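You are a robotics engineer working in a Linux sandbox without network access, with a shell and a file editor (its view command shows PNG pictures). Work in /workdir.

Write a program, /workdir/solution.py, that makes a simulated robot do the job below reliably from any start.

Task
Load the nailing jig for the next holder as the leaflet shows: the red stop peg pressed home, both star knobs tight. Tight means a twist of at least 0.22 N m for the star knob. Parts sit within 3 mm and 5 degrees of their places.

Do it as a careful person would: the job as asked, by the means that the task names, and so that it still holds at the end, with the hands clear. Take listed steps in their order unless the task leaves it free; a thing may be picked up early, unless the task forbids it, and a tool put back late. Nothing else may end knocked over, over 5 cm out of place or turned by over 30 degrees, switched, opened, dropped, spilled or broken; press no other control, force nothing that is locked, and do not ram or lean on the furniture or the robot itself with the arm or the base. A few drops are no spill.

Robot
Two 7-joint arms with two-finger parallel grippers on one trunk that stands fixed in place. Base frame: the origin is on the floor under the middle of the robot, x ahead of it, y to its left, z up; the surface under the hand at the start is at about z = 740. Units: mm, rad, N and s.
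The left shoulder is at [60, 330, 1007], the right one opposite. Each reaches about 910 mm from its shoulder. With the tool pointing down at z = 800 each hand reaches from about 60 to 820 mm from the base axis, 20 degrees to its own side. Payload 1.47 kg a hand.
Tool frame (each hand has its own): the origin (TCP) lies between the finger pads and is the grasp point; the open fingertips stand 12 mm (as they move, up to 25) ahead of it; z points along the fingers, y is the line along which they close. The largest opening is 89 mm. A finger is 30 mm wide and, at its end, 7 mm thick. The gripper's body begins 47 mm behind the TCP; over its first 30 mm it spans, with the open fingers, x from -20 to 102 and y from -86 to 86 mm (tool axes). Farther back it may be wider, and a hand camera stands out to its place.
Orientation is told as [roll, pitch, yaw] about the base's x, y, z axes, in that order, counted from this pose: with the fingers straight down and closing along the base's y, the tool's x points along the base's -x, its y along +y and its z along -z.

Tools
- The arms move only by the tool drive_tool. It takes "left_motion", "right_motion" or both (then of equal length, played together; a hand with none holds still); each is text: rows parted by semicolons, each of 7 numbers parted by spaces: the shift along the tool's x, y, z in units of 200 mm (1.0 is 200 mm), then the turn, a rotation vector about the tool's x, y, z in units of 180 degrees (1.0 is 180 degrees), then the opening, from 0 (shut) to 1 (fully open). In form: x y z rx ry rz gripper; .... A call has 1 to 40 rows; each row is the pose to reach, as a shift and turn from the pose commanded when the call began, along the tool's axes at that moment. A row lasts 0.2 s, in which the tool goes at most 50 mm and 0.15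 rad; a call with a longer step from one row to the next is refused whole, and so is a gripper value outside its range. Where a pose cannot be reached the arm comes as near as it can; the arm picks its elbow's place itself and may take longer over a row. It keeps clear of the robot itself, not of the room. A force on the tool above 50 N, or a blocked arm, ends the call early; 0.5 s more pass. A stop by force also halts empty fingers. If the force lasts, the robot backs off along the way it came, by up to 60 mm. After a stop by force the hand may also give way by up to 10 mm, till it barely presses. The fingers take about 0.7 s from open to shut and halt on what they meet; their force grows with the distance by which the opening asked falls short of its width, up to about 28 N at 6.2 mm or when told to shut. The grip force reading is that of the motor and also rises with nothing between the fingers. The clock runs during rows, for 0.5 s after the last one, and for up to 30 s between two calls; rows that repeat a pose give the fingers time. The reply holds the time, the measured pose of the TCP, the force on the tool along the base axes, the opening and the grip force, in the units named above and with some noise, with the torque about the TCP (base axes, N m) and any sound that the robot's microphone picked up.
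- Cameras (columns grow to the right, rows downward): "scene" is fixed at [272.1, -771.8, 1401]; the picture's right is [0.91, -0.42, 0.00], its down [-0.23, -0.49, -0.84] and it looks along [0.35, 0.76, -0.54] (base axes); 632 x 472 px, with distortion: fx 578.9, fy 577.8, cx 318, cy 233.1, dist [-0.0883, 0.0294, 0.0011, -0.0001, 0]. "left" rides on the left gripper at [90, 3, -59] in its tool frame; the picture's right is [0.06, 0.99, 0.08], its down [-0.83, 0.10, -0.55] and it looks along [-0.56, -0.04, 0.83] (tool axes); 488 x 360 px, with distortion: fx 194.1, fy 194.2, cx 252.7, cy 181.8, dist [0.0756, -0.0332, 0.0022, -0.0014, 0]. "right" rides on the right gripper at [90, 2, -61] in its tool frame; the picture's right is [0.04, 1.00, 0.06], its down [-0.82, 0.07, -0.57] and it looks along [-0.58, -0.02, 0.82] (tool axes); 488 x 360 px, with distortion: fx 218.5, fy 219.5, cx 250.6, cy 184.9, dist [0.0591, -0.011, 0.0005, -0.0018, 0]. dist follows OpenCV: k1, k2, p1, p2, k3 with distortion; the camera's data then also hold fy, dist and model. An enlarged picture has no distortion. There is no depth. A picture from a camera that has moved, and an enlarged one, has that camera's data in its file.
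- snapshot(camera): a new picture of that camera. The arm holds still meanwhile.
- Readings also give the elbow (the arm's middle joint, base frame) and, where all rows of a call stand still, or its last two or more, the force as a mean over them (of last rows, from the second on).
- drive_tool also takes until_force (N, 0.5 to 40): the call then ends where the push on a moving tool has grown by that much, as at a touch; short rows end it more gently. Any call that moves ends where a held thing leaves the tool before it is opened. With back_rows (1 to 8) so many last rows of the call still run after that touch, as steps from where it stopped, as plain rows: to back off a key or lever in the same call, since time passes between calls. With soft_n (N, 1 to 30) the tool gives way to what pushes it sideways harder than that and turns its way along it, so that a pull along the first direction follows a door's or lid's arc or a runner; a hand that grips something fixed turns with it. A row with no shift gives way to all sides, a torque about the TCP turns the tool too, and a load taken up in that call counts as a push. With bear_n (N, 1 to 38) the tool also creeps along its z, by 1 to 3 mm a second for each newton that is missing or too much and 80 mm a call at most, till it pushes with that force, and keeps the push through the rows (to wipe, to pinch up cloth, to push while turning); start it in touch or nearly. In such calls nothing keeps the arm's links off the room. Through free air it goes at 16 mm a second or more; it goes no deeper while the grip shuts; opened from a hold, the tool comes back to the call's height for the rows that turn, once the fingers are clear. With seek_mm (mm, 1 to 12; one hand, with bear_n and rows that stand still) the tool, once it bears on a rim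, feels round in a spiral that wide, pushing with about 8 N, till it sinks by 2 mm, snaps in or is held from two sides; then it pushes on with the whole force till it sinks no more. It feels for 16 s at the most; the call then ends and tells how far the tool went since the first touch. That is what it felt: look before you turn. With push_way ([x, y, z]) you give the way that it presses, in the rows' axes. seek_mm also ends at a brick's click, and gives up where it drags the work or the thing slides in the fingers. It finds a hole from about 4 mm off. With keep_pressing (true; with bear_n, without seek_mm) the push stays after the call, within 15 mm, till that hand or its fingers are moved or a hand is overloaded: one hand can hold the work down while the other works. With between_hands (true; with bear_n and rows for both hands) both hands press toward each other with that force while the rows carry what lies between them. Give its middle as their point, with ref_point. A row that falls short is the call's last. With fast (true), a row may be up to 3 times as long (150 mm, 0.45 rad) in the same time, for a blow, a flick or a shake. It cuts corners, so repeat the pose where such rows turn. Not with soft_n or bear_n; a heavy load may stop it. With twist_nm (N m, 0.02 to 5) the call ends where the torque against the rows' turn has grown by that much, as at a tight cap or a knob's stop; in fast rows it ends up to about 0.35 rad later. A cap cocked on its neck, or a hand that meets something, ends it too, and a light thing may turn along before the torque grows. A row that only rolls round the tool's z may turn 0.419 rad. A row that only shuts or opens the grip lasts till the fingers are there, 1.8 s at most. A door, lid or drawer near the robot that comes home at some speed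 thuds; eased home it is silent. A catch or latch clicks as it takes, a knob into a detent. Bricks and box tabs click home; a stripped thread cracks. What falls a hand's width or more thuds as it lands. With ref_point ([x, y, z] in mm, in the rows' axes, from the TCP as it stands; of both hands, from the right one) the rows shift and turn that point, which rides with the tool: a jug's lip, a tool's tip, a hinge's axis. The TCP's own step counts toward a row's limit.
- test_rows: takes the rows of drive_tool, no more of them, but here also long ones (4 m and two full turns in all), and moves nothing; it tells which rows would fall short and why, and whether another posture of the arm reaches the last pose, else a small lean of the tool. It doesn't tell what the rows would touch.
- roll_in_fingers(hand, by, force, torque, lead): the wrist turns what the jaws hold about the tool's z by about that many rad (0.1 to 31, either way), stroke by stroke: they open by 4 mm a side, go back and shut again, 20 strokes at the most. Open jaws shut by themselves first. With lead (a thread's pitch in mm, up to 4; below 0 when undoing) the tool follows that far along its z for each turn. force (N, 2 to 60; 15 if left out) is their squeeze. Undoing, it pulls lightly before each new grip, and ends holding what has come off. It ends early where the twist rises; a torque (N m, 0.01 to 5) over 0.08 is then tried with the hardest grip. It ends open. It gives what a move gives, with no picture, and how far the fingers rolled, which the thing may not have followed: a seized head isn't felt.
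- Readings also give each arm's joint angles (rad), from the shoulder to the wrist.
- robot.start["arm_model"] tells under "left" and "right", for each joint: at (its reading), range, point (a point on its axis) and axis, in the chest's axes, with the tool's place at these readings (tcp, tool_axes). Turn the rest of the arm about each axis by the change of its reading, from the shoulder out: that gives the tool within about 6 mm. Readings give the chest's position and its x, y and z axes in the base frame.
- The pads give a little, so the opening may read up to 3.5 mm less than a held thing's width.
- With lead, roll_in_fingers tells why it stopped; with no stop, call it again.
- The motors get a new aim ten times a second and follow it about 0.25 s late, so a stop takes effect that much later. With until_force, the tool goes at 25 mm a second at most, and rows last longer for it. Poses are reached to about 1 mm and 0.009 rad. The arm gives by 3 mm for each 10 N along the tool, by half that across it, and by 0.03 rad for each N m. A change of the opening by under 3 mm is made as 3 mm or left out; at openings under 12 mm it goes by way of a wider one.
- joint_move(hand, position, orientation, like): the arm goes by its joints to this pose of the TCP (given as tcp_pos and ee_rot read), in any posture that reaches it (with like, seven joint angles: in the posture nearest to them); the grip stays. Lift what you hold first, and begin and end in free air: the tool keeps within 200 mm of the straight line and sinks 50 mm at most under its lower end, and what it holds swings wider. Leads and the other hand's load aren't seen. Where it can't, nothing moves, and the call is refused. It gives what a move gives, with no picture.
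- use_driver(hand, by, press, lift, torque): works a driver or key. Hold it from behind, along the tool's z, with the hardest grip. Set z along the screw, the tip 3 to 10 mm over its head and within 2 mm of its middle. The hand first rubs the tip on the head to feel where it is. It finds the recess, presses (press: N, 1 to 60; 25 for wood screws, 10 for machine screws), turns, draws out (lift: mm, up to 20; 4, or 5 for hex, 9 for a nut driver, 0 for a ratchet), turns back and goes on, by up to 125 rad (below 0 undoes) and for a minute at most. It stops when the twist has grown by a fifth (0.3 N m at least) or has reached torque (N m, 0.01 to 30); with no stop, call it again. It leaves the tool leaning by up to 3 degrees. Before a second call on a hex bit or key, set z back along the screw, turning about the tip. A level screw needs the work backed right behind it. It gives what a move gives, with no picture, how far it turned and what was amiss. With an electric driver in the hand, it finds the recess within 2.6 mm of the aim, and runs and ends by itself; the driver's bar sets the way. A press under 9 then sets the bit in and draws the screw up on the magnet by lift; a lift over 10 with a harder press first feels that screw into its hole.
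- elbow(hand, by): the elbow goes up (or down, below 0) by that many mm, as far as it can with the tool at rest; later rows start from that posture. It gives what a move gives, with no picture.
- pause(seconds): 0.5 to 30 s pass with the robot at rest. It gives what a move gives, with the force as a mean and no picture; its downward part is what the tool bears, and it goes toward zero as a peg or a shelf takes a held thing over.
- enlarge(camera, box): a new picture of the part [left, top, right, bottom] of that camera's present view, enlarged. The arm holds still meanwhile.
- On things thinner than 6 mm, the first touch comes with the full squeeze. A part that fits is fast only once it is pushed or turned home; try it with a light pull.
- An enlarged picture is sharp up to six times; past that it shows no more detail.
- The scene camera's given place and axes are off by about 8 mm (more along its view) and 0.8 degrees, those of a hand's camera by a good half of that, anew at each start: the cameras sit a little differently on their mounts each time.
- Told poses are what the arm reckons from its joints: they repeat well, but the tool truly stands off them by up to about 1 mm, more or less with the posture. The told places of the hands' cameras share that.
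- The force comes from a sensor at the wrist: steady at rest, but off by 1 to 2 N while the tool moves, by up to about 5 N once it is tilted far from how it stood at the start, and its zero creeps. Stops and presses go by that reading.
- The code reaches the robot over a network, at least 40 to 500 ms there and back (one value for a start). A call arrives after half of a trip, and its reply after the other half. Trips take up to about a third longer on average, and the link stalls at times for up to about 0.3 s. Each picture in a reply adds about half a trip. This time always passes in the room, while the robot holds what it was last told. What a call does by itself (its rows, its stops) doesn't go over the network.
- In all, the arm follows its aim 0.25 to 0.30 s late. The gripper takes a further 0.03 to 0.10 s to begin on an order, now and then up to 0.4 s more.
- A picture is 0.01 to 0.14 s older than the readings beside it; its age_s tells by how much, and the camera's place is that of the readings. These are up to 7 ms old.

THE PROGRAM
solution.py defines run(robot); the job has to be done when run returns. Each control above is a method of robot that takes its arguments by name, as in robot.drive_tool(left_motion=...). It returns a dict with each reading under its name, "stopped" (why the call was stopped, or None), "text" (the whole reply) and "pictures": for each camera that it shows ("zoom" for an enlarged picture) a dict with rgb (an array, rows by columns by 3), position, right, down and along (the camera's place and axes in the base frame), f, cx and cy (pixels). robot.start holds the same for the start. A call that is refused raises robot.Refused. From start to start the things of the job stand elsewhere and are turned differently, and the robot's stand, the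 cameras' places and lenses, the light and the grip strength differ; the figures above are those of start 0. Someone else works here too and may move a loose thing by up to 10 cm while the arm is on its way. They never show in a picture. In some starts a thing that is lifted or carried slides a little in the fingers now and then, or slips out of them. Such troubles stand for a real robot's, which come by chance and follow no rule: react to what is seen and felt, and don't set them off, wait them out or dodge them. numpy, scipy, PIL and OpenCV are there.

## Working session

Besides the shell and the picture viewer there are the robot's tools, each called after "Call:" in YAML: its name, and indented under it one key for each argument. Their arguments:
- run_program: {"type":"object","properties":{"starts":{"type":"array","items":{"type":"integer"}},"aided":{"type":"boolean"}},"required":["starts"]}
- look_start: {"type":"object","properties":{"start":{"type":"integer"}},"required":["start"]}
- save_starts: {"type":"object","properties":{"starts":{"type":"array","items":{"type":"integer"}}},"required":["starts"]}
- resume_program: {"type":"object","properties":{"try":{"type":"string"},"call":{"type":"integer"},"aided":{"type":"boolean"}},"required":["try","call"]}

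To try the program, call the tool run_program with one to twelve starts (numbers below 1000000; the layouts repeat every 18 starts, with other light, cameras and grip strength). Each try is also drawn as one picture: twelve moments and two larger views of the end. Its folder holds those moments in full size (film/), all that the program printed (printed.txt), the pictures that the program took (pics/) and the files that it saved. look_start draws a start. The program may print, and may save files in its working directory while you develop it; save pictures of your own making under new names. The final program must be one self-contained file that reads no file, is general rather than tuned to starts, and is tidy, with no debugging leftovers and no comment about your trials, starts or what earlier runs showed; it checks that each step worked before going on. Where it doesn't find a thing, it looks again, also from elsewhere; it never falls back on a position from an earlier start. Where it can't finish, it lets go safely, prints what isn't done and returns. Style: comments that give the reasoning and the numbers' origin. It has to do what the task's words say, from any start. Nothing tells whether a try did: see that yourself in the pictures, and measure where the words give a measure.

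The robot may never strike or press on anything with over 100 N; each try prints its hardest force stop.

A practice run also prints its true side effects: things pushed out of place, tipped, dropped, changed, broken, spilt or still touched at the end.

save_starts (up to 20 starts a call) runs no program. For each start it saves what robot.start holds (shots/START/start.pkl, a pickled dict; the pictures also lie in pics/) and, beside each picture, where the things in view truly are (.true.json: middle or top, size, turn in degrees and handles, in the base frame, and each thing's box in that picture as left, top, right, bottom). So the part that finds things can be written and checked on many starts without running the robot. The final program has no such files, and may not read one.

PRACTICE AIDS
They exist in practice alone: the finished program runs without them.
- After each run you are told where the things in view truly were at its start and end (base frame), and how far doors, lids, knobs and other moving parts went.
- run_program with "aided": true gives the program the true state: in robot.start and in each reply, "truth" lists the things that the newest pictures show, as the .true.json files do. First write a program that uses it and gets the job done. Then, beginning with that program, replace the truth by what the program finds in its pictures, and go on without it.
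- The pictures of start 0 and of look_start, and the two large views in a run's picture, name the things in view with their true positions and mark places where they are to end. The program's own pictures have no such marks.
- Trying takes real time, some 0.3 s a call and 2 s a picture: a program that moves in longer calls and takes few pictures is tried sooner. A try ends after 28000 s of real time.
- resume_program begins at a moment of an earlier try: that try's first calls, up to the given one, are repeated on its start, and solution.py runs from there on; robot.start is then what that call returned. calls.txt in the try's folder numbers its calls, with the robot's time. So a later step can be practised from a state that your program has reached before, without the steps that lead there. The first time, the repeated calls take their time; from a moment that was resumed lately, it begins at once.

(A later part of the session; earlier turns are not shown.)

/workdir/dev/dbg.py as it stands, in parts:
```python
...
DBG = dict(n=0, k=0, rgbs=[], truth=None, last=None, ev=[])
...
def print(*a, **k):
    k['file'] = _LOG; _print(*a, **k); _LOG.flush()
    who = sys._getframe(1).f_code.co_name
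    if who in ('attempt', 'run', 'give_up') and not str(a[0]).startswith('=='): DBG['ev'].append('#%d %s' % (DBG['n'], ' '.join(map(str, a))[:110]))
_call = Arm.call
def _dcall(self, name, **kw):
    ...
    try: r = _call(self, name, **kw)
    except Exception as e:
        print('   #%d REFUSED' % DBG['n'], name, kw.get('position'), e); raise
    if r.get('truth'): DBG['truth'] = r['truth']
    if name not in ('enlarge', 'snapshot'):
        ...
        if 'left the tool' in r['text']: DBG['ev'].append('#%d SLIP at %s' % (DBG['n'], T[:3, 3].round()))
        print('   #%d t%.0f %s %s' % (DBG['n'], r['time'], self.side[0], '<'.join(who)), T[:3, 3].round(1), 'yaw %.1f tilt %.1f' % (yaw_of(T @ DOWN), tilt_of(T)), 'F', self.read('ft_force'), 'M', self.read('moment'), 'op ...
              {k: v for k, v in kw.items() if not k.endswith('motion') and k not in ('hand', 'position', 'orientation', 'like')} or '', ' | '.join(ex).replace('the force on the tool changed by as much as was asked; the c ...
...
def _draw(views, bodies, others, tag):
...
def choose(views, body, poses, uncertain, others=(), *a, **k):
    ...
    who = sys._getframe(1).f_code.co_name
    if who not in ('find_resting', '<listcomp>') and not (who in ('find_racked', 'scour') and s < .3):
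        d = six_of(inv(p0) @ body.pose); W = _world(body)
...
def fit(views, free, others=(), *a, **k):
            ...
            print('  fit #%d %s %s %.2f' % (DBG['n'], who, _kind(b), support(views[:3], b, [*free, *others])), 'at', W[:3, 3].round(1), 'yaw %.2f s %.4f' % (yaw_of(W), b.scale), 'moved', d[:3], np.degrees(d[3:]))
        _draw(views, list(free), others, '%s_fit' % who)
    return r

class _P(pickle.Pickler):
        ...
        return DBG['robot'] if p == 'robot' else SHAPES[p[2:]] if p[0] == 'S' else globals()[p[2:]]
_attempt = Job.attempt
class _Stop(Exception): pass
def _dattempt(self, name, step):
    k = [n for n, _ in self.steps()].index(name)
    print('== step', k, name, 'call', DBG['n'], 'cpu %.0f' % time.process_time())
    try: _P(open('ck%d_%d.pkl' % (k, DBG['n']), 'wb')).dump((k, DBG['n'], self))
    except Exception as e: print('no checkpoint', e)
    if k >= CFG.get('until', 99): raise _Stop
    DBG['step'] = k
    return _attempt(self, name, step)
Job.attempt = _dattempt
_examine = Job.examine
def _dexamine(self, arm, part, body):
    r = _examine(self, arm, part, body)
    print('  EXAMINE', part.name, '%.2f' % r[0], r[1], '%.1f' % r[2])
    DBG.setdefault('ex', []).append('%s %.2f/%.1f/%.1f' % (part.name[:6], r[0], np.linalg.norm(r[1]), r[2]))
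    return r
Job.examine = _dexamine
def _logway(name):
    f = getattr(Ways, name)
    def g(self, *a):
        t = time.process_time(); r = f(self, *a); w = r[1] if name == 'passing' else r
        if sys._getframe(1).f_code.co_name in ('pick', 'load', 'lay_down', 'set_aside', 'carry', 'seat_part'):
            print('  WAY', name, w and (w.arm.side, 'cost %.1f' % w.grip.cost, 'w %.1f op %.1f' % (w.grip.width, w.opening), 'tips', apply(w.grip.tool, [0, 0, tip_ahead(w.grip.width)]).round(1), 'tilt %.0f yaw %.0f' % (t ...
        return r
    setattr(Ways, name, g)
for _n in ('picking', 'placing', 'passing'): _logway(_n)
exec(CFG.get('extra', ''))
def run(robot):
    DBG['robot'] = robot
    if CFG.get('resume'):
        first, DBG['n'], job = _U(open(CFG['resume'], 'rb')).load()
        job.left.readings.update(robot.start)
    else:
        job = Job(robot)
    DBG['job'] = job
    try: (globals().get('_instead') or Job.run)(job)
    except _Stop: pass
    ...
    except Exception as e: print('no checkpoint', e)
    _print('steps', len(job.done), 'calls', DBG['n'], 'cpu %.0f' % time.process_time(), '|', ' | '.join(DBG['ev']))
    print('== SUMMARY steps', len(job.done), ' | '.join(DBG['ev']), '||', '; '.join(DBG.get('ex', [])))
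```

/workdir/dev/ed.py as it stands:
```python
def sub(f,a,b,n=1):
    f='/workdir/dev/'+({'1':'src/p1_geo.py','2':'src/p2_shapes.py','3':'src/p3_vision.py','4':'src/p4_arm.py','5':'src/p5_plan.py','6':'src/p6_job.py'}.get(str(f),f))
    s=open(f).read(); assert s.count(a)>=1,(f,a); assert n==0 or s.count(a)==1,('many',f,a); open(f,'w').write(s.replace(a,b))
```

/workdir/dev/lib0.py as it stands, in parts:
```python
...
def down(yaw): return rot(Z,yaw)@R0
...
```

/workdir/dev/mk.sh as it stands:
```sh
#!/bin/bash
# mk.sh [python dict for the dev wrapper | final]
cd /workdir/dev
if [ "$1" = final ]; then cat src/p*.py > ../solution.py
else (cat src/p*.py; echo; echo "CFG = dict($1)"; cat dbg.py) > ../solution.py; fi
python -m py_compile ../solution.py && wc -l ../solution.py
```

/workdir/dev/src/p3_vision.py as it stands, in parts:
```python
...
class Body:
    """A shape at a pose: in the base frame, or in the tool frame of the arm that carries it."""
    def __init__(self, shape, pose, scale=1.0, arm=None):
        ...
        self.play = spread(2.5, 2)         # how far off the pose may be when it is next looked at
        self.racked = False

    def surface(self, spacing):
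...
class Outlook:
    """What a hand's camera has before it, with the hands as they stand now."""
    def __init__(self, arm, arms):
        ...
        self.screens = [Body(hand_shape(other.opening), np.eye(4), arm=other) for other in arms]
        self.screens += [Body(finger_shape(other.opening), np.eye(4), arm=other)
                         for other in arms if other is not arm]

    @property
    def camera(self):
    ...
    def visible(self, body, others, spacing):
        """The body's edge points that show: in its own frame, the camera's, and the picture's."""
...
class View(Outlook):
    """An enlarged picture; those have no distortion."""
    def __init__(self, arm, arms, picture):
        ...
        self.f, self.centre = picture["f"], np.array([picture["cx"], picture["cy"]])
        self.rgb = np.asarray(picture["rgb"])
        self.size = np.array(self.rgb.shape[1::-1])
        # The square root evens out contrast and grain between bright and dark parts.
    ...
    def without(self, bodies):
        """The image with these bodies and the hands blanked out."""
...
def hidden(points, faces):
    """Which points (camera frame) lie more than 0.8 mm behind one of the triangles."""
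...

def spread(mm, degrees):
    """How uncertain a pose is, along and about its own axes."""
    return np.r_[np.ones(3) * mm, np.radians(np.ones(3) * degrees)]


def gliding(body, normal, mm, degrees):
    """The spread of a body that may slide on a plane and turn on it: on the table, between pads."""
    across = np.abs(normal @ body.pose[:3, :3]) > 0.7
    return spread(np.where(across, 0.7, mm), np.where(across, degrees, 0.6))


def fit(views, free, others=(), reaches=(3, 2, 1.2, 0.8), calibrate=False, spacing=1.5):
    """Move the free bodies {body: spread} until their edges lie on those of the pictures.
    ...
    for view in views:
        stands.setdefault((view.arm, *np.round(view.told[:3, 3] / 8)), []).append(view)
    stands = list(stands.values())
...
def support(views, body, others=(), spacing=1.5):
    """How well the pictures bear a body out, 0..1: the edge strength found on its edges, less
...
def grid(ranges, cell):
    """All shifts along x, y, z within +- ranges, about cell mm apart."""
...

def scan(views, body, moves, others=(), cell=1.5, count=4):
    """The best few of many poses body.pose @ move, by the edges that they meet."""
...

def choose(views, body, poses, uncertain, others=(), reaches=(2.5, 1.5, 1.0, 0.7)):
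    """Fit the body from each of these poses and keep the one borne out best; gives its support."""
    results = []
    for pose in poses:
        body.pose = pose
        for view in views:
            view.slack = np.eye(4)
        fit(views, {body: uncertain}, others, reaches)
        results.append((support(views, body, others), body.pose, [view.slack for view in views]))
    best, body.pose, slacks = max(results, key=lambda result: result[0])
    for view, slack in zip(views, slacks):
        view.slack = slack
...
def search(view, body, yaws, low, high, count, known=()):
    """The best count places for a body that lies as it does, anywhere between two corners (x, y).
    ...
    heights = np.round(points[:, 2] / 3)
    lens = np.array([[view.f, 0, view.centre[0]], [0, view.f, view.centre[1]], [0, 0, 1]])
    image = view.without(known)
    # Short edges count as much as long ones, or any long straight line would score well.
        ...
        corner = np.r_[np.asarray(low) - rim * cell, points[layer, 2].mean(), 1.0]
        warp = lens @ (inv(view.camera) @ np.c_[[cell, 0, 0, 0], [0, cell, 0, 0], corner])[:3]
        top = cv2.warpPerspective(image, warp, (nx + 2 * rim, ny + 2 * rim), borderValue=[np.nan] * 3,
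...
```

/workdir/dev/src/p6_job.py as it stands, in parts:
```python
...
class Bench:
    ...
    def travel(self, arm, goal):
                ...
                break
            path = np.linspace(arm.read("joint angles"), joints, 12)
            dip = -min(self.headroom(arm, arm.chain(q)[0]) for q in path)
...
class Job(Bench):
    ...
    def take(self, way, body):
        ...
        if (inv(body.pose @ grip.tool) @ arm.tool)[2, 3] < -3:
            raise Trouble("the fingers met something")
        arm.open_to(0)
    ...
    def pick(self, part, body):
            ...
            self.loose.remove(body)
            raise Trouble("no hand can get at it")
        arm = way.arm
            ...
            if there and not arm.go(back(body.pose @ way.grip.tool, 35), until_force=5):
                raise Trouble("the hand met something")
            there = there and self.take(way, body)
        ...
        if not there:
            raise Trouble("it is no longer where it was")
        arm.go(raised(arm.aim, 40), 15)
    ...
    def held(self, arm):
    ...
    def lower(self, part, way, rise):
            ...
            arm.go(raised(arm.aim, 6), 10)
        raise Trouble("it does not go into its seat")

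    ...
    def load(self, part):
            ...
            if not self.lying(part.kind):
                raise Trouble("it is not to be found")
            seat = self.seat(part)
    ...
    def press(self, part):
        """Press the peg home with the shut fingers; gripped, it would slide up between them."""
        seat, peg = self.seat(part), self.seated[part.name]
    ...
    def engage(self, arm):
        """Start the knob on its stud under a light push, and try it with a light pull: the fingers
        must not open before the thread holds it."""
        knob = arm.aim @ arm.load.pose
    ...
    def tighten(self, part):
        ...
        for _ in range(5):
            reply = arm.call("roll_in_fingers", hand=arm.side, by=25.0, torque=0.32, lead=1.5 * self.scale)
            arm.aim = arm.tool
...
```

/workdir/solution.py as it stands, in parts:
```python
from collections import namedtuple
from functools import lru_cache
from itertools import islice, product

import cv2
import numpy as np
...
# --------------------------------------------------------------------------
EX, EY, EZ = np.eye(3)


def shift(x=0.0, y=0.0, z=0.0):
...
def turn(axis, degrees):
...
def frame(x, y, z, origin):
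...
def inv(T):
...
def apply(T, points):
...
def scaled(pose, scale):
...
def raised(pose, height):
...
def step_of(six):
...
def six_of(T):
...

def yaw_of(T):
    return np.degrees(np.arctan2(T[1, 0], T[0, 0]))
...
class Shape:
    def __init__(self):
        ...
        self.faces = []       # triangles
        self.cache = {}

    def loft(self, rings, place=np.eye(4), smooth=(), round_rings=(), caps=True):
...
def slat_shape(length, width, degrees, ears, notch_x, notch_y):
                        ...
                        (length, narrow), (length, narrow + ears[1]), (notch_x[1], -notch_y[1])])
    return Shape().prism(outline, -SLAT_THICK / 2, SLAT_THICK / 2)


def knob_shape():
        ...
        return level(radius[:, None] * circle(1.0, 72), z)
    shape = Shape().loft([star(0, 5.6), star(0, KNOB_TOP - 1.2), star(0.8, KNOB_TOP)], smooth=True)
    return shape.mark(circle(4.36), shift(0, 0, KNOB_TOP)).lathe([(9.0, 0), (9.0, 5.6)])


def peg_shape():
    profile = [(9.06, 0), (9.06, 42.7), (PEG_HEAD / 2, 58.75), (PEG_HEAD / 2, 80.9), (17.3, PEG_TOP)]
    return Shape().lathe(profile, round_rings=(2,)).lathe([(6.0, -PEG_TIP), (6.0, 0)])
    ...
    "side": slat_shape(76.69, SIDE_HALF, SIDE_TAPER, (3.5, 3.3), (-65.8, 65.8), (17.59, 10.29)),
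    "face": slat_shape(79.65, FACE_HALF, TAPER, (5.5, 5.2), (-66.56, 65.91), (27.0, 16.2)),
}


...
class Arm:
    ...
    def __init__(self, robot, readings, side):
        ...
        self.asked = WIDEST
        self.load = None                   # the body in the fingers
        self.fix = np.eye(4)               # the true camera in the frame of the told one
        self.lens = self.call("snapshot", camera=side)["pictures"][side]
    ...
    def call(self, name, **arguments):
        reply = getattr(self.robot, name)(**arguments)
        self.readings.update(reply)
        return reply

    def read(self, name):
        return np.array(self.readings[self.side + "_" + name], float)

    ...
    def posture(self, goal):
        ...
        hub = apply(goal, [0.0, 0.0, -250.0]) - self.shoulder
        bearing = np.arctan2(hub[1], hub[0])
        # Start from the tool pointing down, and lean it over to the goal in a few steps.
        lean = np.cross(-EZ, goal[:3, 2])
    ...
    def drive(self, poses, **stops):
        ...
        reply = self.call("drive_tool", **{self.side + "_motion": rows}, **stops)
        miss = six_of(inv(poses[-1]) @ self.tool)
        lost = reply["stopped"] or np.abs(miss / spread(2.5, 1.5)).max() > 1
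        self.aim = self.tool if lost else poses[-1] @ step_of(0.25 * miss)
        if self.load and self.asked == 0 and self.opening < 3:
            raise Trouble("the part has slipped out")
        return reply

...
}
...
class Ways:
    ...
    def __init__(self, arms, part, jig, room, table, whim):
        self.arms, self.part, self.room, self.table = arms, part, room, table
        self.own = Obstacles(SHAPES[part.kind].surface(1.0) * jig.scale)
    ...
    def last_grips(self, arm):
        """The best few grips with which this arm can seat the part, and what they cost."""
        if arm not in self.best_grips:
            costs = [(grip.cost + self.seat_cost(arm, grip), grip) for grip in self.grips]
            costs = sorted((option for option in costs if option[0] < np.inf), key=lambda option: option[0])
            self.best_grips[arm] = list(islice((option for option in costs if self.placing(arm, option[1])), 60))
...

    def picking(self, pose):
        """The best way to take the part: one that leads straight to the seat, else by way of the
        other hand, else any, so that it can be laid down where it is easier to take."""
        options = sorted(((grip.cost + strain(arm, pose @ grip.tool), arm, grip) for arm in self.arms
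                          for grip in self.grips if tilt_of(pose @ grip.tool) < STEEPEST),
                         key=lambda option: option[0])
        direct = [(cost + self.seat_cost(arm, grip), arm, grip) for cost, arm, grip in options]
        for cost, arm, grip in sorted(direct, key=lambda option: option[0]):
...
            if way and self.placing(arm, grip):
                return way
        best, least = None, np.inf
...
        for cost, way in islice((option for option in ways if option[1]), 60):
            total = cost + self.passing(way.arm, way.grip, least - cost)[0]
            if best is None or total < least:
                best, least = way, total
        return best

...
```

View /workdir/dev/a.png

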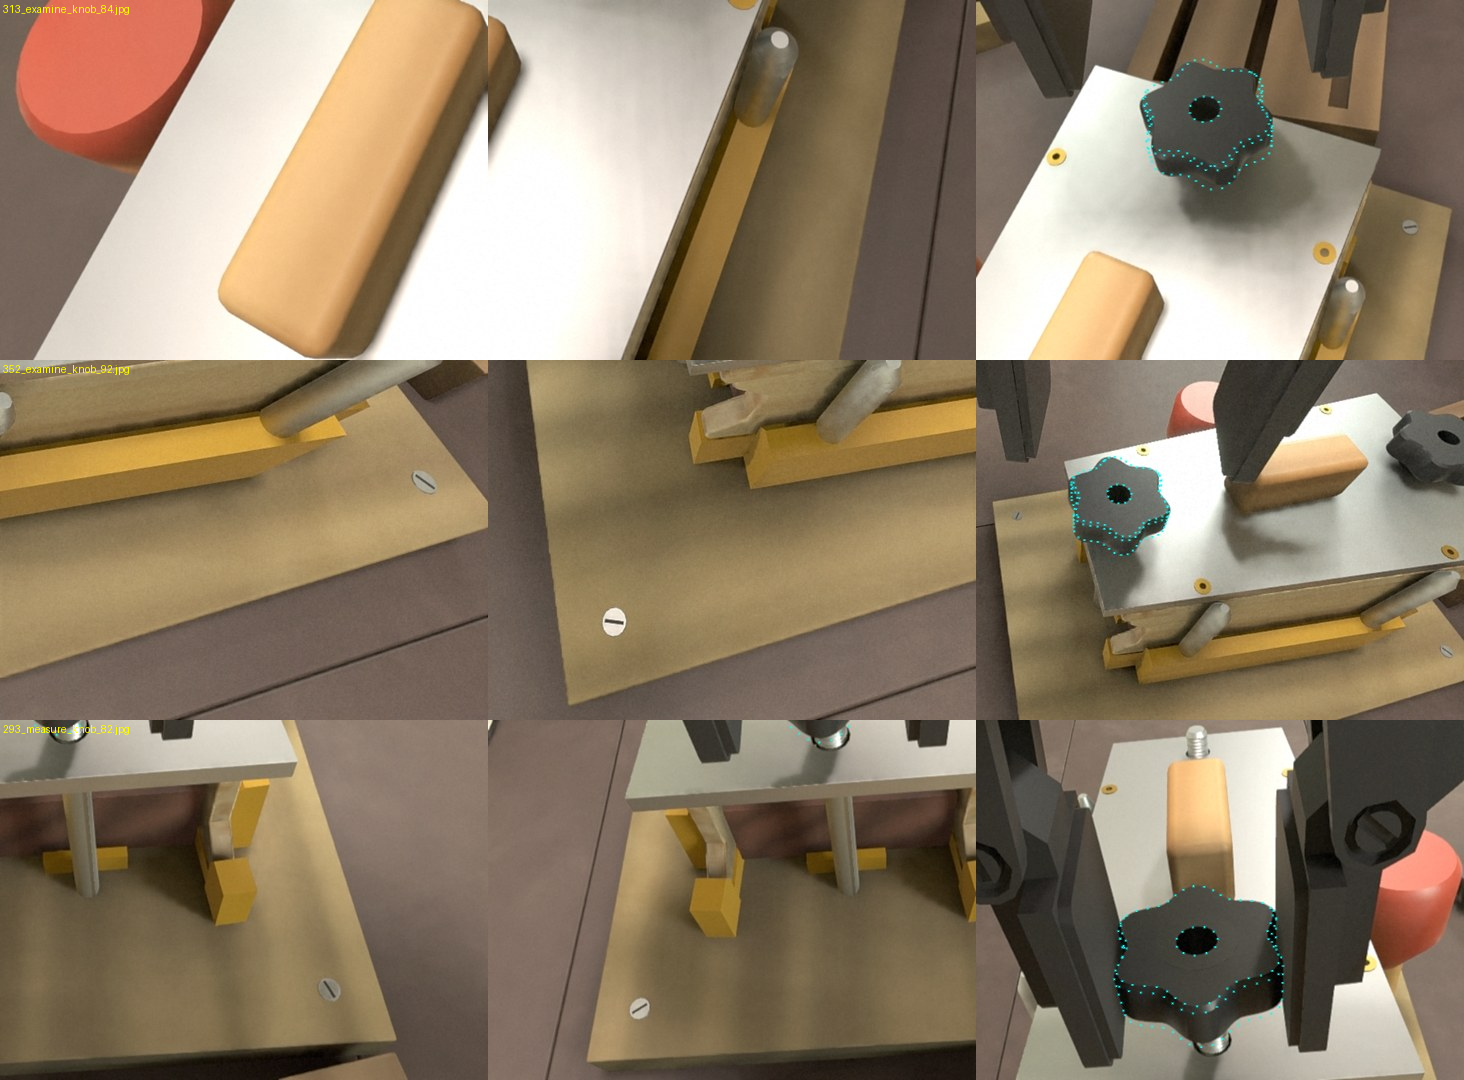

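```bash
cd /workdir/dev; cp -r src src_v2; cat > e.py <<'E'
from ed import sub
sub(1,'from functools import lru_cache','from functools import lru_cache, partial')
sub(1,'''        self.cache = {}
''','''        self.rivals = []      # moves after which it looks nearly the same, and misleads a fit
        self.cache = {}
''')
sub(2,'''    return Shape().prism(outline, -SLAT_THICK / 2, SLAT_THICK / 2)
''','''    shape = Shape().prism(outline, -SLAT_THICK / 2, SLAT_THICK / 2)
    # Seen edge on, only the short edges tell where a slat ends: they count threefold.
    shape.edges += shape.edges[-len(outline):] * 2
    shape.smooth += [False] * len(outline) * 2
    return shape
''')
sub(2,'''    shape = Shape().loft([star(0, 5.6), star(0, KNOB_TOP - 1.2), star(0.8, KNOB_TOP)], smooth=True)
    return shape.mark(circle(4.36), shift(0, 0, KNOB_TOP)).lathe([(9.0, 0), (9.0, 5.6)])
''','''    shape = Shape().loft([star(0, 5.6), star(0, KNOB_TOP - 1.2), star(0.8, KNOB_TOP)], smooth=True)
    top = shift(0, 0, KNOB_TOP)
    shape.rivals = [turn(EZ, yaw) @ side for side in (np.eye(4), top @ turn(EX, 180))
                    for yaw in (0, 15, 30, 45)][1:]
    return shape.lathe([(9.0, 0), (9.0, 5.6)]).mark(circle(4.36), top).mark(circle(4.36), turn(EX, 180))
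''')
sub(2,'''(27.0, 16.2)),
}''','''(27.0, 16.2)),
}
KINDS = {shape: kind for kind, shape in SHAPES.items()}''')
sub(3,'''        self.racked = False
''','''        self.kind = KINDS.get(shape)
        self.racked = False
        self.stray = False                 # it has fallen or was left lying askew
''')
sub(3,'''        self.screens += [Body(finger_shape(other.opening), np.eye(4), arm=other)
                         for other in arms if other is not arm]
''','''        self.screens += [Body(shape, np.eye(4), arm=other) for other in arms if other is not arm
                         for shape in (finger_shape(other.opening), other.camera)]
''')
sub(3,'''        self.rgb = np.asarray(picture["rgb"])
''','''        self.lens = np.array([[self.f, 0, self.centre[0]], [0, self.f, self.centre[1]], [0, 0, 1]])
        self.stand = (arm, *np.round(arm.aim[:3, 3]))    # views from one stand share its slack
        self.rgb = np.asarray(picture["rgb"])
''')
sub(3,'''stands.setdefault((view.arm, *np.round(view.told[:3, 3] / 8)), []).append(view)''','''stands.setdefault(view.stand, []).append(view)''')
sub(3,'''def choose(views, body, poses, uncertain, others=(), reaches=(2.5, 1.5, 1.0, 0.7)):
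    """Fit the body from each of these poses and keep the one borne out best; gives its support."""
    results = []
    for pose in poses:
        body.pose = pose
        for view in views:
            view.slack = np.eye(4)
        fit(views, {body: uncertain}, others, reaches)
        results.append((support(views, body, others), body.pose, [view.slack for view in views]))
    best, body.pose, slacks = max(results, key=lambda result: result[0])
''','''def choose(views, body, poses, uncertain, others=(), reaches=(3, 2, 1.2, 0.8)):
    """Fit the body from each of these poses and keep the one borne out best; gives its support.
    The first is the likeliest: another has to be clearly better."""
    results = []
    for pose, move in product(poses, [np.eye(4)] + body.shape.rivals):
        body.pose = pose @ scaled(move, body.scale)
        for view in views:
            view.slack = np.eye(4)
        fit(views, {body: uncertain}, others, reaches)
        results.append((support(views, body, others), body.pose, [view.slack for view in views]))
    best, body.pose, slacks = max(results, key=lambda result: result[0] + 0.03 * (result is results[0]))
''')
sub(3,'''    lens = np.array([[view.f, 0, view.centre[0]], [0, view.f, view.centre[1]], [0, 0, 1]])
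''','')
sub(3,'warp = lens @','warp = view.lens @')
open('src/p3_vision.py','a').write('''

def relief(views, heights):
    """Points in space on the first view's edges. The other views, taken from beside it, are laid
    over it by way of one level plane after another: at a point's own height they all agree."""
    def window(image):
        return cv2.GaussianBlur(cv2.transform(image * image, np.ones((1, 3))), (9, 9), 1.8)[rows, columns]
    first, eye = views[0], views[0].camera[:3, 3]
    rays = first.camera[:3, :3] @ np.linalg.inv(first.lens)
    rows, columns = np.nonzero(cv2.Canny(cv2.convertScaleAbs(first.image), 8 * first.grain + 4,
                                         12 * first.grain + 10, L2gradient=True))
    own, *details = [view.without([]) - cv2.GaussianBlur(view.image, (0, 0), 3) for view in views]
    misfit = np.zeros((len(heights), len(rows)))
    for (layer, height), (view, detail) in product(zip(misfit, heights), zip(views[1:], details)):
        plane = np.outer(eye - view.camera[:3, 3], EZ) + (height - eye[2]) * np.eye(3)
        laid = cv2.warpPerspective(detail, view.lens @ view.camera[:3, :3].T @ plane @ rays, own.shape[1::-1],
                                   flags=cv2.INTER_LINEAR | cv2.WARP_INVERSE_MAP, borderValue=[np.nan] * 3)
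        # 0 for equal patches, 1 for unrelated ones; capped, as one view may have the point hidden.
        layer += np.fmin(window(own - laid) / (window(own) + window(laid)), 0.5) / len(details)
    least, height = misfit.min(0), heights[misfit.argmin(0)]
    rival = np.where(np.abs(heights[:, None] - height) > 8, misfit, 1.0).min(0)
    rays = np.c_[columns, rows, np.ones(len(rows))] @ rays.T
    points = eye + rays * ((height - eye[2]) / rays[:, 2])[:, None]
    return points[(least < 0.2) & (rival > least + 0.08)]


def clumps(points, radius, count):
    """The fullest few balls of this radius; points with hardly a neighbour are noise."""
    def crowd(radius):
        return cKDTree(points).query_ball_point(points, radius, return_length=True)
    points = points[crowd(5) > 5]
    for _ in range(count):
        if len(points) < 25:
            return
        inside = np.linalg.norm(points - points[crowd(0.7 * radius).argmax()], axis=1) < 1.6 * radius
        if inside.sum() >= 25:
            yield points[inside]
        points = points[~inside]


def matches(points, body, floor, count):
    """The best few poses above the floor that lay the body's surface through these points: from
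    many turns of it, each point is drawn again and again to the nearest spot of the surface."""
    surface = body.shape.surface(1.5) * body.scale
    tree, points = cKDTree(surface), points[::len(points) // 120 + 1]
    turns = Rotation.random(150, 0).as_matrix()
    origins = points.mean(0) - turns @ surface.mean(0)
    for width in np.geomspace(30, 2, 40):
        distances, nearest = tree.query((points - origins[:, None]) @ turns, eps=0.2)
        weights = 1 / (1 + (distances / width) ** 2) ** 2
        shares = (weights / weights.sum(1, keepdims=True))[..., None]
        seen, own = (shares * points).sum(1), (shares * surface[nearest]).sum(1)
        U, _, V = np.linalg.svd((shares * (points - seen[:, None])).transpose(0, 2, 1) @ surface[nearest])
        U[..., 2] *= np.linalg.det(U @ V)[:, None]
        turns = U @ V
        origins = seen - np.einsum("nij,nj->ni", turns, own)
    found = []
    for k in np.argsort(-weights.sum(1)):
        pose = frame(*turns[k].T, origins[k])
        spots = apply(pose, surface[::23])
        if (len(found) < count and spots[:, 2].min() > floor - 5
                and all(tree.query(apply(inv(other), spots))[0].max() > 4 for other in found)):
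            found.append(pose)
    return found
''')
sub(4,'''        self.load = None                   # the body in the fingers
''','''        self.load = self.grip = None       # the body in the fingers, and how it was taken
''')
sub(4,'''        self.readings.update(reply)
        return reply
''','''        self.readings.update(reply)
        if self.load and name != "pause" and (self.opening < 3 or "left the tool" in reply["text"]):
            raise Trouble("it has slipped out of the fingers")
        return reply
''')
sub(4,'''        if self.load and self.asked == 0 and self.opening < 3:
            raise Trouble("the part has slipped out")
''','')
sub(5,'''    def picking(self, pose):
        """The best way to take the part: one that leads straight to the seat, else by way of the
        other hand, else any, so that it can be laid down where it is easier to take."""
        options = sorted(((grip.cost + strain(arm, pose @ grip.tool), arm, grip) for arm in self.arms
                          for grip in self.grips if tilt_of(pose @ grip.tool) < STEEPEST),
                         key=lambda option: option[0])
        direct = [(cost + self.seat_cost(arm, grip), arm, grip) for cost, arm, grip in options]
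        for cost, arm, grip in sorted(direct, key=lambda option: option[0]):
            way = cost < np.inf and self.access(arm, grip, pose)
            if way and self.placing(arm, grip):
                return way
        best, least = None, np.inf
        ways = ((cost, self.access(arm, grip, pose)) for cost, arm, grip in options)
        for cost, way in islice((option for option in ways if option[1]), 60):
            total = cost + self.passing(way.arm, way.grip, least - cost)[0]
            if best is None or total < least:
                best, least = way, total
        return best''','''    def first_grips(self, pose):
        return sorted(((grip.cost + strain(arm, pose @ grip.tool), arm, grip) for arm in self.arms
                       for grip in self.grips if tilt_of(pose @ grip.tool) < STEEPEST), key=FIRST)

    def straight(self, pose):
        """The cheapest way to take the part with a grip that can also seat it: (cost, way)."""
        options = [(cost + self.seat_cost(arm, grip), arm, grip) for cost, arm, grip in self.first_grips(pose)]
        for cost, arm, grip in sorted(options, key=FIRST):
            way = cost < np.inf and self.access(arm, grip, pose)
            if way and self.placing(arm, grip):
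                return cost, way
        return np.inf, None

    def roundabout(self, pose):
        """The same by way of the other hand. Failing that, any way to take the part, so that it
        can be put down where it is easier to get at."""
        least, best = np.inf, None
        ways = ((cost, self.access(arm, grip, pose)) for cost, arm, grip in self.first_grips(pose))
        for cost, way in islice((option for option in ways if option[1]), 60):
            total = cost + self.passing(way.arm, way.grip, least - cost)[0]
            if best is None or total < least:
                least, best = total, way
        return least, best''')
sub(5,'self.arms, self.part, self.room, self.table = arms, part, room, table','self.arms, self.room, self.table = arms, room, table')
sub(5,'key=lambda option: option[0]','key=FIRST',0)
sub(1,'''from itertools import islice, product
''','''from itertools import islice, product
from operator import itemgetter
''')
sub(1,'''EX, EY, EZ = np.eye(3)
''','''EX, EY, EZ = np.eye(3)
FIRST = itemgetter(0)                      # options are tuples that begin with their cost or score
''')
sub(4,'''        bearing = np.arctan2(hub[1], hub[0])
''','''        if np.linalg.norm(hub) > 800:
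            return None
        bearing = np.arctan2(hub[1], hub[0])
''')
E
python e.py
cat > src/p6_bench.py <<'E'


# --------------------------------------------------------------------------
# Moving about the table, and finding what is on it
# --------------------------------------------------------------------------
SEEN = 0.35     # support for a thing that is there is 0.5 to 0.9, for chance edges up to 0.3


class Bench:
    """The two arms and what they know of the things on the table."""

    def __init__(self, robot):
        readings = dict(robot.start)
        self.arms = self.left, self.right = [Arm(robot, readings, side) for side in ("left", "right")]
        self.jig = None
        self.seated = {}                   # name: the body in that seat
        self.loose = []                    # parts that lie about, and the rack and the peg's block
        self.missed = {}                   # kind: the body as it was last known
        self.failures = 0                  # in the step at hand

    @property
    def scale(self):
        return self.jig.scale

    @property
    def table(self):
        return self.jig.pose[2, 3] - PLATE_THICK * self.scale

    def body(self, kind, pose):
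        return Body(SHAPES[kind], pose, self.scale)

    def lying(self, kind):
        return [body for body in self.loose if body.kind == kind]

    def things(self, but=None):
        """All that is known to stand on the table."""
        return [body for body in (self.jig, *self.seated.values(), *self.loose) if body not in (None, but)]

    def room(self, but=None):
        """What the hands must keep off. The leaflet's stand leans back behind the jig and the wall
        runs to its left; the board and the plane taken for them lie a little nearer than they do."""
        foot = self.jig.pose @ shift(0, 0, -PLATE_THICK * self.scale)
        leaflet = apply(foot @ shift(0, 118, 0) @ turn(EX, -18), SHAPES["leaflet"].surface(3.0))
        return Obstacles(np.concatenate([leaflet] + [thing.surface(1.5) for thing in self.things(but)]),
                         [shift(0, 0, self.table), foot @ shift(-490) @ turn(EY, 90)])

    # ---- moving ----
    def other(self, arm):
        return self.arms[arm is self.left]

    def headroom(self, arm, tool):
        """By how much the hand and its load pass over all things at this pose. Until the table is
        measured it is taken 20 mm higher than the task tells."""
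        points = np.concatenate(arm.outline(arm.opening) + ((arm.load.surface(4.0),) if arm.load else ()))
        return apply(tool, points)[:, 2].min() - (self.table if self.jig else 760.0) - OVER_ALL

    def aloft(self, arm, tool, extra=0.0):
        """The pose raised over all things, and drawn in to the shoulder if it is out of reach there."""
        tool = raised(tool, max(0.0, extra - self.headroom(arm, tool)))
        # Near the ends of the wrist's turn there is no plain posture, yet the arm may stand there.
        for roll in (0, 40):
            pose = arm.drawn_in(tool @ turn(EZ, roll), 120)
            if pose is not None:
                return pose @ turn(EZ, -roll)
        raise Trouble("a pose is out of the %s arm's reach" % arm.side)

    def travel(self, arm, goal):
        """Up, and over to above the goal; higher if the hand would dip as its joints swing."""
        extra = 0.0
        for _ in range(3):
            up, over = self.aloft(arm, arm.aim, extra), self.aloft(arm, goal, extra)
            if up[2, 3] > arm.aim[2, 3] + 2:
                arm.go(up)
            joints = arm.posture(over)
            if joints is None:
                break
            path = np.linspace(arm.read("joint angles"), joints, 12)
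            dip = -min(self.headroom(arm, arm.chain(q)[0]) for q in path)
            if dip < 10:
                break
            extra += dip
        if differ(arm.tool, over, 2, 1):
            arm.swing(over)

    def park(self, arm):
        """Out of the other arm's way, with the camera turned to the jig."""
        goal = pointing_down(420, 260 * arm.sign, 1060, -45 * arm.sign)
        if differ(arm.tool, goal, 10, 5):
            self.travel(arm, goal)

    def visit(self, arm, goal):
        self.park(self.other(arm))
        self.travel(arm, goal)

    # ---- looking ----
    def pictures(self, arm, points=None, margin=5.0, count=1):
        boxes = [[0, 0, *arm.lens["rgb"].shape[1::-1]]] if points is None else arm.boxes(points, margin, count)
        return [View(arm, self.arms, arm.call("enlarge", camera=arm.side, box=box)["pictures"]["zoom"])
                for box in boxes]

    def look(self, arm, bodies, margin, count):
        """Enlarged pictures of all that shows of these bodies."""
        outlook = Outlook(arm, self.arms)
        points = np.concatenate([outlook.visible(body, self.things(), 3.0)[1] for body in bodies])
        return self.pictures(arm, apply(outlook.camera, points) if len(points) else None, margin, count)

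    def survey(self, arm):
        """From here the camera sees the arm's half of the table and the jig; after a failure, from
        another side."""
        x, y, yaw = [(500, 200, 0), (540, 120, 20), (480, 270, -25)][self.failures % 3]
        self.visit(arm, pointing_down(x, y * arm.sign, 1060, yaw * arm.sign))

    def calibrate(self, arm):
        """Find the jig, and with it and the fingers the camera's true place on the hand."""
        self.jig, arm.fix = None, np.eye(4)
        self.survey(arm)
        own = [self.pictures(arm, apply(arm.tool, [0, s * 47, 5]), 22)[0] for s in (-1, 1)]
        fingers = own[1].fingers = own[0].fingers
        moves = arm.mount @ grid((15, 15, 24), (1, 1, 3)) @ inv(arm.mount)
        choose(own, fingers, scan(own, fingers, moves, cell=1.2), spread(3, 0.5), (), (2.5, 1.5, 1.0, 0.7))
        arm.fix = inv(arm.mount) @ inv(fingers.pose) @ arm.mount
        fingers.pose = np.eye(4)
        views = self.pictures(arm) + own
        # Its plate lies on the table, at about z = 740, and its pins are on the side away from the robot.
        found = [(score, Body(SHAPES["jig"], pose, scale)) for scale in (0.93, 0.97, 1.01)
                 for score, pose in search(views[0], Body(SHAPES["jig"], shift(0, 0, 740 + PLATE_THICK), scale),
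                                           np.arange(-120, -59, 2.0), (540, -180), (780, 180), 1)]
        jig = max(found, key=FIRST)[1]
        free = {jig: spread(10, [0.2, 0.2, 2])}
        fit(views, free, reaches=(6, 4, 3, 2), calibrate=True, spacing=2.5)
        # Seen from three sides, the mount's errors differ from those of the jig's place.
        for yaw in (0, 135, 270):
            arm.swing(pointing_down(590, 10 * arm.sign, 970, yaw * arm.sign))
            views = self.look(arm, [jig], 10, 1) + views
            fit(views, free, reaches=(6, 4, 2.5, 1.5, 0.8), calibrate=True, spacing=2.5)
        if support(views[:3], jig) < 0.5:
            raise Trouble("the jig is not to be seen")
        self.jig = jig
        return views

    def sight(self, arm, body, count=2, moves=None):
        """Look closely at a body and put its pose right; gives how well it is borne out."""
        views, others = self.look(arm, [body], 9 if moves is None else 20, count), self.things(body)
        moves = grid(2.4 * body.play[:3], 1.2) if moves is None else moves
        return choose(views, body, [body.pose] + scan(views, body, moves, others), body.play, others)

    def gauge(self, arm, body, moves, uncertain):
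        """The same for a part in or over the jig, and for the jig as this arm reckons it from here.

        A hand's camera sees the slat between its fingers edge on. So the parked hand looks on from
        the side; the jig in its picture tells how far the two arms disagree.
        """
        views = self.look(arm, [body], 10, 2) + self.look(arm, [self.jig], 6, 1)
        aside = self.look(self.other(arm), [body, self.jig], 8, 1)
        before, seen, hiding = self.jig.pose, self.body("jig", self.jig.pose), [body, *self.things(self.jig)]
        fit(views, {self.jig: spread(1.5, [0.2, 0.2, 0.4])}, hiding)
        for part in self.seated.values():
            part.pose = self.jig.pose @ inv(before) @ part.pose
        fit(aside, {seen: spread(3, 0.3)}, hiding, (6, 4, 2.5, 1.5, 1.0))
        if support(aside, seen, hiding) > SEEN:
            aside[0].told, aside[0].stand = self.jig.pose @ inv(seen.pose) @ aside[0].told, views[0].stand
            views += aside
        others = self.things(body)
        return choose(views, body, [body.pose] + scan(views, body, moves, others), uncertain, others)

    # ---- finding ----
    def find_resting(self, arm, kind, count):
        """Find things of a kind that stand as they should on this arm's side, until count are known."""
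        self.survey(arm)
        wide, known, found = self.pictures(arm), self.things(), []
        yaws = {"peg": [0.0], "knob": range(0, 60, 6), "block": range(0, 90, 5), "rack": range(-180, 0, 4)}
        rest = self.body(kind, shift(0, 0, self.table + BLOCK_TOP * self.scale * (kind == "peg")))
        low, high = sorted([-120 * arm.sign, 460 * arm.sign])
        for score, pose in search(wide[0], rest, yaws.get(kind, range(-180, 180, 4)),
                                  (370, low), (830, high), 12, known):
            body = self.body(kind, pose)
            body.play = gliding(body, EZ, 2.5, 3)
            found.append((score + choose(wide, body, [pose], body.play, known, (4, 2.5, 1.5)), body))
        for _, body in sorted(found, key=FIRST, reverse=True)[:count + 3]:
            alike = self.lying(kind)
            if (len(alike) < count and all(np.linalg.norm((body.pose - other.pose)[:2, 3]) > 25 for other in alike)
                    and self.sight(arm, body, 1) > SEEN + 0.1):
                self.loose.append(body)

    def find_racked(self, arm):
        """Find the rack, and which slat stands in which slot, and which way round."""
        before, self.loose = self.loose, [body for body in self.loose if not body.racked]
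        self.find_resting(arm, "rack", 1)
        if not self.lying("rack"):
            self.loose = before
            return
        rack, = self.lying("rack")
        rack.racked = True
        views = self.pictures(arm, apply(rack.pose, [(x, y, z) for x, y in oblong(90, 60) for z in (0, 90)]), 5, 2)
        for slot in (-1, 0, 1):
            results = []
            for (kind, half, taper), flip in product([("side", SIDE_HALF, SIDE_TAPER), ("face", FACE_HALF, TAPER)],
                                                     (0, 180)):
                pose = shift(0, slot * SLOT_PITCH, SLOT_FLOOR + half) @ turn(EZ, flip) @ turn(EY, taper)
                slat = self.body(kind, rack.pose @ scaled(pose @ UPRIGHT, self.scale))
                # In its slot a slat can slide lengthwise and lean a little.
                poses = [slat.pose @ shift(x) for x in (0, -3, 3)]
                results.append((choose(views, slat, poses, spread([2, 0.7, 0.7], [2, 0.5, 0.3]),
                                       self.things(), (2, 1.2, 0.8)), slat))
            score, slat = max(results, key=FIRST)
            if score > SEEN and all(differ(slat.pose, other.pose, 15, 360) for other in self.lying(slat.kind)):
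                slat.racked, slat.play = True, spread([2.5, 0.7, 2], [2, 1, 0.4])
                self.loose.append(slat)

    def scour(self, kind, spot):
        """Find a part that lies anyhow, on anything, within some 120 mm of a spot: it is where the
        pictures show depth that neither the table nor a known thing explains."""
        arm = self.left if spot[1] > 0 else self.right
        x, y = np.asarray(spot[:2]) - arm.shoulder[:2]
        tool = pointing_down(*spot[:2], self.table + 210, np.degrees(np.arctan2(y, x)) + 30 * arm.sign)
        tool = self.aloft(arm, tool @ shift(-20)) @ shift(35)
        self.visit(arm, tool)
        views = []
        for x, y in ((0, 0), (-30, 0), (0, 30), (30, 0), (0, -30)):
            arm.go(tool @ shift(x, y))
            views += self.pictures(arm, [*spot[:2], self.table + 30], 125)
        points = relief(views, self.table + np.arange(-12.0, 150.0))
        points = points[(points[:, 2] > self.table + 3.5) & (self.room().tree.query(points)[0] > 4)]
        body, others = self.body(kind, np.eye(4)), self.things()
        body.stray = True
        for clump in clumps(points, np.ptp(body.shape.corners(), axis=0).max() / 2, 3):
            poses = matches(clump, body, self.table, 8)
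            if (poses and choose(views[:3], body, poses, spread(3, 3), others, (4, 3, 2, 1.2)) > SEEN - 0.1
                    and self.sight(arm, body) > SEEN + 0.1):
                self.loose.append(body)
                return

    def stock(self, kind, count, thorough=True):
        """Look, from one place after another, until so many loose parts of this kind are known."""
        last = self.missed.get(kind, self.jig)
        arms = self.arms if kind in ("side", "face", "peg") else self.arms[::-1]
        usual = [partial(self.find_racked, arm) if kind in ("side", "face")
                 else partial(self.find_resting, arm, kind, count) for arm in arms]
        spots = sorted([last.pose[:2, 3], *product((470, 600, 730), range(-375, 376, 150))],
                       key=lambda spot: np.linalg.norm(spot - last.pose[:2, 3]))
        anyhow = [partial(self.scour, kind, spot) for spot in spots if thorough]
        for look in anyhow[:3] + usual + anyhow[3:] if last.stray else usual + anyhow:
            if len(self.lying(kind)) < count:
                look()
E
git mv 2>/dev/null; rm src/p6_job.py; cat > src/p7_job.py <<'E'


# --------------------------------------------------------------------------
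# The job
# --------------------------------------------------------------------------
class Job(Bench):
    def __init__(self, robot):
        super().__init__(robot)
        self.begun = False
        self.fastened = []                 # names of parts, once for each time that they proved fast
        self.homes = {}                    # kind: the pose from which one was last taken
        self.shaken = False                # something has fallen or jammed since the jig was examined
        self.chance = np.random.default_rng(0)

    def seat(self, part):
        return self.jig.pose @ scaled(part.seat, self.scale)

    def ways(self, part, body=None):
        return Ways(self.arms, part, self.jig, self.room(body), self.table,
                    lambda: self.chance.random() * self.failures)

    def waiting(self, kind):
        return [part for part in PARTS if part.kind == kind and part.name not in self.seated]

    def begin(self):
        """Find all things first: each one is also in the way of the hands."""
        views = self.calibrate(self.left) + self.calibrate(self.right)
        fit(views, {self.jig: spread(3, [0.1, 0.1, 1])}, reaches=(4, 2.5, 1.5, 1, 0.8),
            calibrate=True, spacing=2.5)
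        for kind in ("core", "guide", "knob", "side", "peg"):
            self.stock(kind, len(self.waiting(kind)), thorough=False)
        self.find_resting(self.left, "block", 1)
        self.begun = True

    def forget(self, body):
        """A body is not where it was thought to be."""
        self.loose = [other for other in self.loose if other is not body]
        self.seated = {name: other for name, other in self.seated.items() if other is not body}
        self.fastened = [name for name in self.fastened if name in self.seated]
        self.missed[body.kind] = body

    # ---- taking ----
    def take(self, way, body):
        """Look once more from just behind the grip, go in by touch and shut the fingers."""
        arm, grip = way.arm, way.grip
        if not arm.go(back(body.pose @ grip.tool, 35), until_force=5):
            raise Trouble("the hand met something")
        if self.sight(arm, body) < SEEN or tilt_of(body.pose @ grip.tool) > tilt_of(arm.tool) + 15:
            raise Trouble("it is no longer where it was")
        arm.go(back(body.pose @ grip.tool, 30), 10, until_force=5)
        arm.feel(body.pose @ grip.tool, 5, 2.5)
        if (inv(body.pose @ grip.tool) @ arm.tool)[2, 3] < -3:
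            raise Trouble("the fingers met something")
        arm.open_to(0)
        # The pads give: the opening may read 3.5 mm less than the width.
        if not max(grip.width - 4.5, 4) < arm.opening < grip.width + 3:
            arm.open_to(way.opening)
            raise Trouble("the fingers missed it")
        pose = inv(arm.tool) @ body.pose
        pose[1, 3] -= (pose @ grip.tool)[1, 3]         # the pads centre it
        arm.load, arm.grip = Body(body.shape, pose, self.scale, arm), grip

    def pick(self, way, body):
        arm = way.arm
        self.park(self.other(arm))
        self.travel(arm, back(body.pose @ way.grip.tool, 35))
        arm.open_to(way.opening)
        self.forget(body)                              # should this fail, it is looked for anew
        if self.sight(arm, body) < SEEN or tilt_of(body.pose @ way.grip.tool) > STEEPEST + 5:
            raise Trouble("it is no longer where it was")
        self.take(way, body)
        if not body.stray:
            self.homes[body.kind] = body.pose
        if not arm.go(raised(arm.aim, 40), 15, until_force=35):
            self.release(arm, way.opening)
            raise Trouble("it is stuck")
        return arm

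    def fetch(self, part):
        """Find a part of this kind and pick it up; gives the arm that holds it."""
        self.stock(part.kind, len(self.waiting(part.kind)))
        # One that has fallen goes first: it may lie on the other, or in the jig.
        bodies = [body for body in self.lying(part.kind) if body.stray] or self.lying(part.kind)
        if not bodies:
            raise Trouble("it is not to be found")
        choices = [(self.ways(part, body), body) for body in bodies]
        for plan in (Ways.straight, Ways.roundabout):
            options = [(*plan(ways, body.pose), body) for ways, body in choices]
            for _, way, body in sorted(options, key=FIRST):
                if way:
                    return self.pick(way, body)
        self.forget(bodies[0])
        raise Trouble("no hand can get at it")

    def slides(self, arm):
        """How the load may have slid and swung between the pads; held by tapered edges, also turned."""
        pads = shift(0, 0, tip_ahead(arm.opening) - 7)
        moves = [grid((12, 0, 10), 1.5) @ pads @ turn(EY, pitch) @ turn(EZ, roll) @ inv(pads)
                 for pitch in range(-14, 15, 2) for roll in (range(-4, 5, 2) if arm.opening > 42 else [0])]
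        return inv(arm.load.pose) @ np.concatenate(moves) @ arm.load.pose

    def hand_over(self, giver, way):
        taker, meeting = way.arm, way.pose @ giver.grip.tool
        self.visit(giver, meeting)
        giver.go(meeting)
        body = self.body(giver.load.kind, giver.tool @ giver.load.pose)
        taker.open_to(way.opening)
        taker.swing(back(way.pose @ way.grip.tool, 110))
        if self.sight(taker, body, 2, self.slides(giver)) < SEEN:
            raise Trouble("the other hand does not see it")
        if differ(inv(giver.tool) @ body.pose, inv(giver.grip.tool), 9, 7):
            giver.load.pose = inv(giver.tool) @ body.pose
            giver.grip = giver.grip._replace(tool=inv(giver.load.pose))
            raise Trouble("it has slid too far for the grip that the other hand meant to take")
        self.take(way, body)
        self.release(giver, giver.opening + 14)
        giver.go(back(giver.aim, 70), 20)
        return taker

    # ---- putting ----
    def measure(self, arm):
        """How the load sits in the fingers."""
        if self.gauge(arm, arm.load, self.slides(arm), gliding(arm.load, EY, 2, 2)) < SEEN:
            raise Trouble("it is not in the fingers as it was")

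    def lower(self, part, way, ways):
        """Bring the load over its seat and down until it touches; if that is too soon, up again
        and down a little to one side."""
        def goal():
            return self.jig.pose @ seat @ inv(arm.load.pose)
        arm, seat = way.arm, inv(self.jig.pose) @ way.pose
        self.visit(arm, way.pose @ way.grip.tool)
        self.measure(arm)
        over = arm.drawn_in(raised(goal(), ways.rise + 6), 40)
        if over is None or not ways.room.let_by(arm, way.pose @ inv(arm.load.pose), arm.opening + 4, (0.6, 2)):
            arm.grip = arm.grip._replace(tool=inv(arm.load.pose))
            raise Trouble("it has slid too far to be seated in the way that was meant")
        if np.linalg.norm((arm.aim - goal())[:2, 3]) > 4:
            arm.go(over, 15, until_force=part.force)
        for x, y in ((0, 0), (0, 0), (1.2, 0), (-1.2, 0), (0, 1.2), (0, -1.2)):
            arm.go(raised(goal(), part.hover), 10, until_force=part.force)
            self.measure(arm)
            arm.go(shift(x, y, part.hover) @ goal(), 10, until_force=part.force)
            arm.feel(shift(x, y, -3) @ goal(), part.force)
            if (arm.tool - goal())[2, 3] < part.short and (part.kind != "knob" or self.engage(arm)):
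                return
            arm.go(raised(arm.aim, 6), 10)
        self.shaken = True
        raise Trouble("it does not go into its seat")

    def release(self, arm, opening):
        body = self.body(arm.load.kind, arm.tool @ arm.load.pose)
        arm.load = None
        arm.open_to(opening)
        arm.go(back(arm.aim, 40), 10)
        return body

    def resting_places(self, arm, room):
        """Where such a part stood before; else clear spots of the table, with the hand above it."""
        load = arm.load
        if load.kind in self.homes:
            yield from self.homes.pop(load.kind) @ np.array(TURNS[load.kind])
        up = max(np.r_[np.eye(3), -np.eye(3)], key=lambda axis: -axis @ load.pose[2, :3])
        rest = inv(frame(np.roll(up, 1), np.cross(up, np.roll(up, 1)), up, [0, 0, 0]))
        points = load.shape.surface(4.0) * self.scale
        height = self.table - apply(rest, points)[:, 2].min()
        for x, y, yaw in product(range(490, 700, 40), range(300, -300, -40), range(0, 360, 90)):
            pose = shift(x, y * arm.sign, height) @ turn(EZ, yaw) @ rest
            if room.miss(apply(raised(pose, 30), points), 30):
                yield pose

    def put_down(self, arm):
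        """Set the load down by touch, outside the jig."""
        ways = self.ways(self.waiting(arm.load.kind)[0])
        places = (ways.access(arm, arm.grip, pose) for pose in self.resting_places(arm, ways.room))
        way = next(filter(None, places), None)
        if way is None:
            raise Trouble("there is no room to put it down")
        goal = way.pose @ arm.grip.tool
        self.visit(arm, goal)
        if arm.go(raised(goal, 40), until_force=4):
            arm.feel(raised(goal, -10), 4)
        self.loose.append(self.release(arm, way.opening))

    def examine(self, arm, part):
        """Look at a part in the jig: its shift (mm) and turn (degrees) from its seat, or None."""
        body = self.seated[part.name]
        before = body.pose
        if self.gauge(arm, body, grid((6, 6, 6), 1.2), spread(2, 2)) < SEEN:
            body.pose = before
            return None
        off = inv(self.seat(part)) @ body.pose
        turned = min(np.linalg.norm(six_of(off @ alike)[3:]) for alike in TURNS[part.kind])
        return off[:3, 3], angle(off[:3, 2], EZ) if part.kind in ("peg", "knob") else np.degrees(turned)

    def confirm(self, arm, part):
        """A part that is not in its seat counts as loose again. The task allows 3 mm and 5 degrees;
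        the pictures are good to about 0.7 mm and 1 degree. A peg stands proud until it is pressed."""
        body = self.seated[part.name]
        for _ in range(2):
            found = self.examine(arm, part)
            if found and np.linalg.norm(found[0][:2 if part.kind == "peg" else 3]) < 2.3 and found[1] < 3.5:
                return
            self.visit(arm, self.over_jig(arm))
        self.forget(body)
        body.stray = True
        if found:
            self.loose.append(body)
        raise Trouble("the %s is not in its seat" % part.name)

    def over_jig(self, arm):
        return pointing_down(*self.jig.pose[:2, 3] - (20, 0), self.table + 200, 10 * arm.sign)

    def review(self):
        """See that a mishap has not shifted the parts that no others hold down."""
        self.shaken = False
        self.visit(self.right, self.over_jig(self.right))
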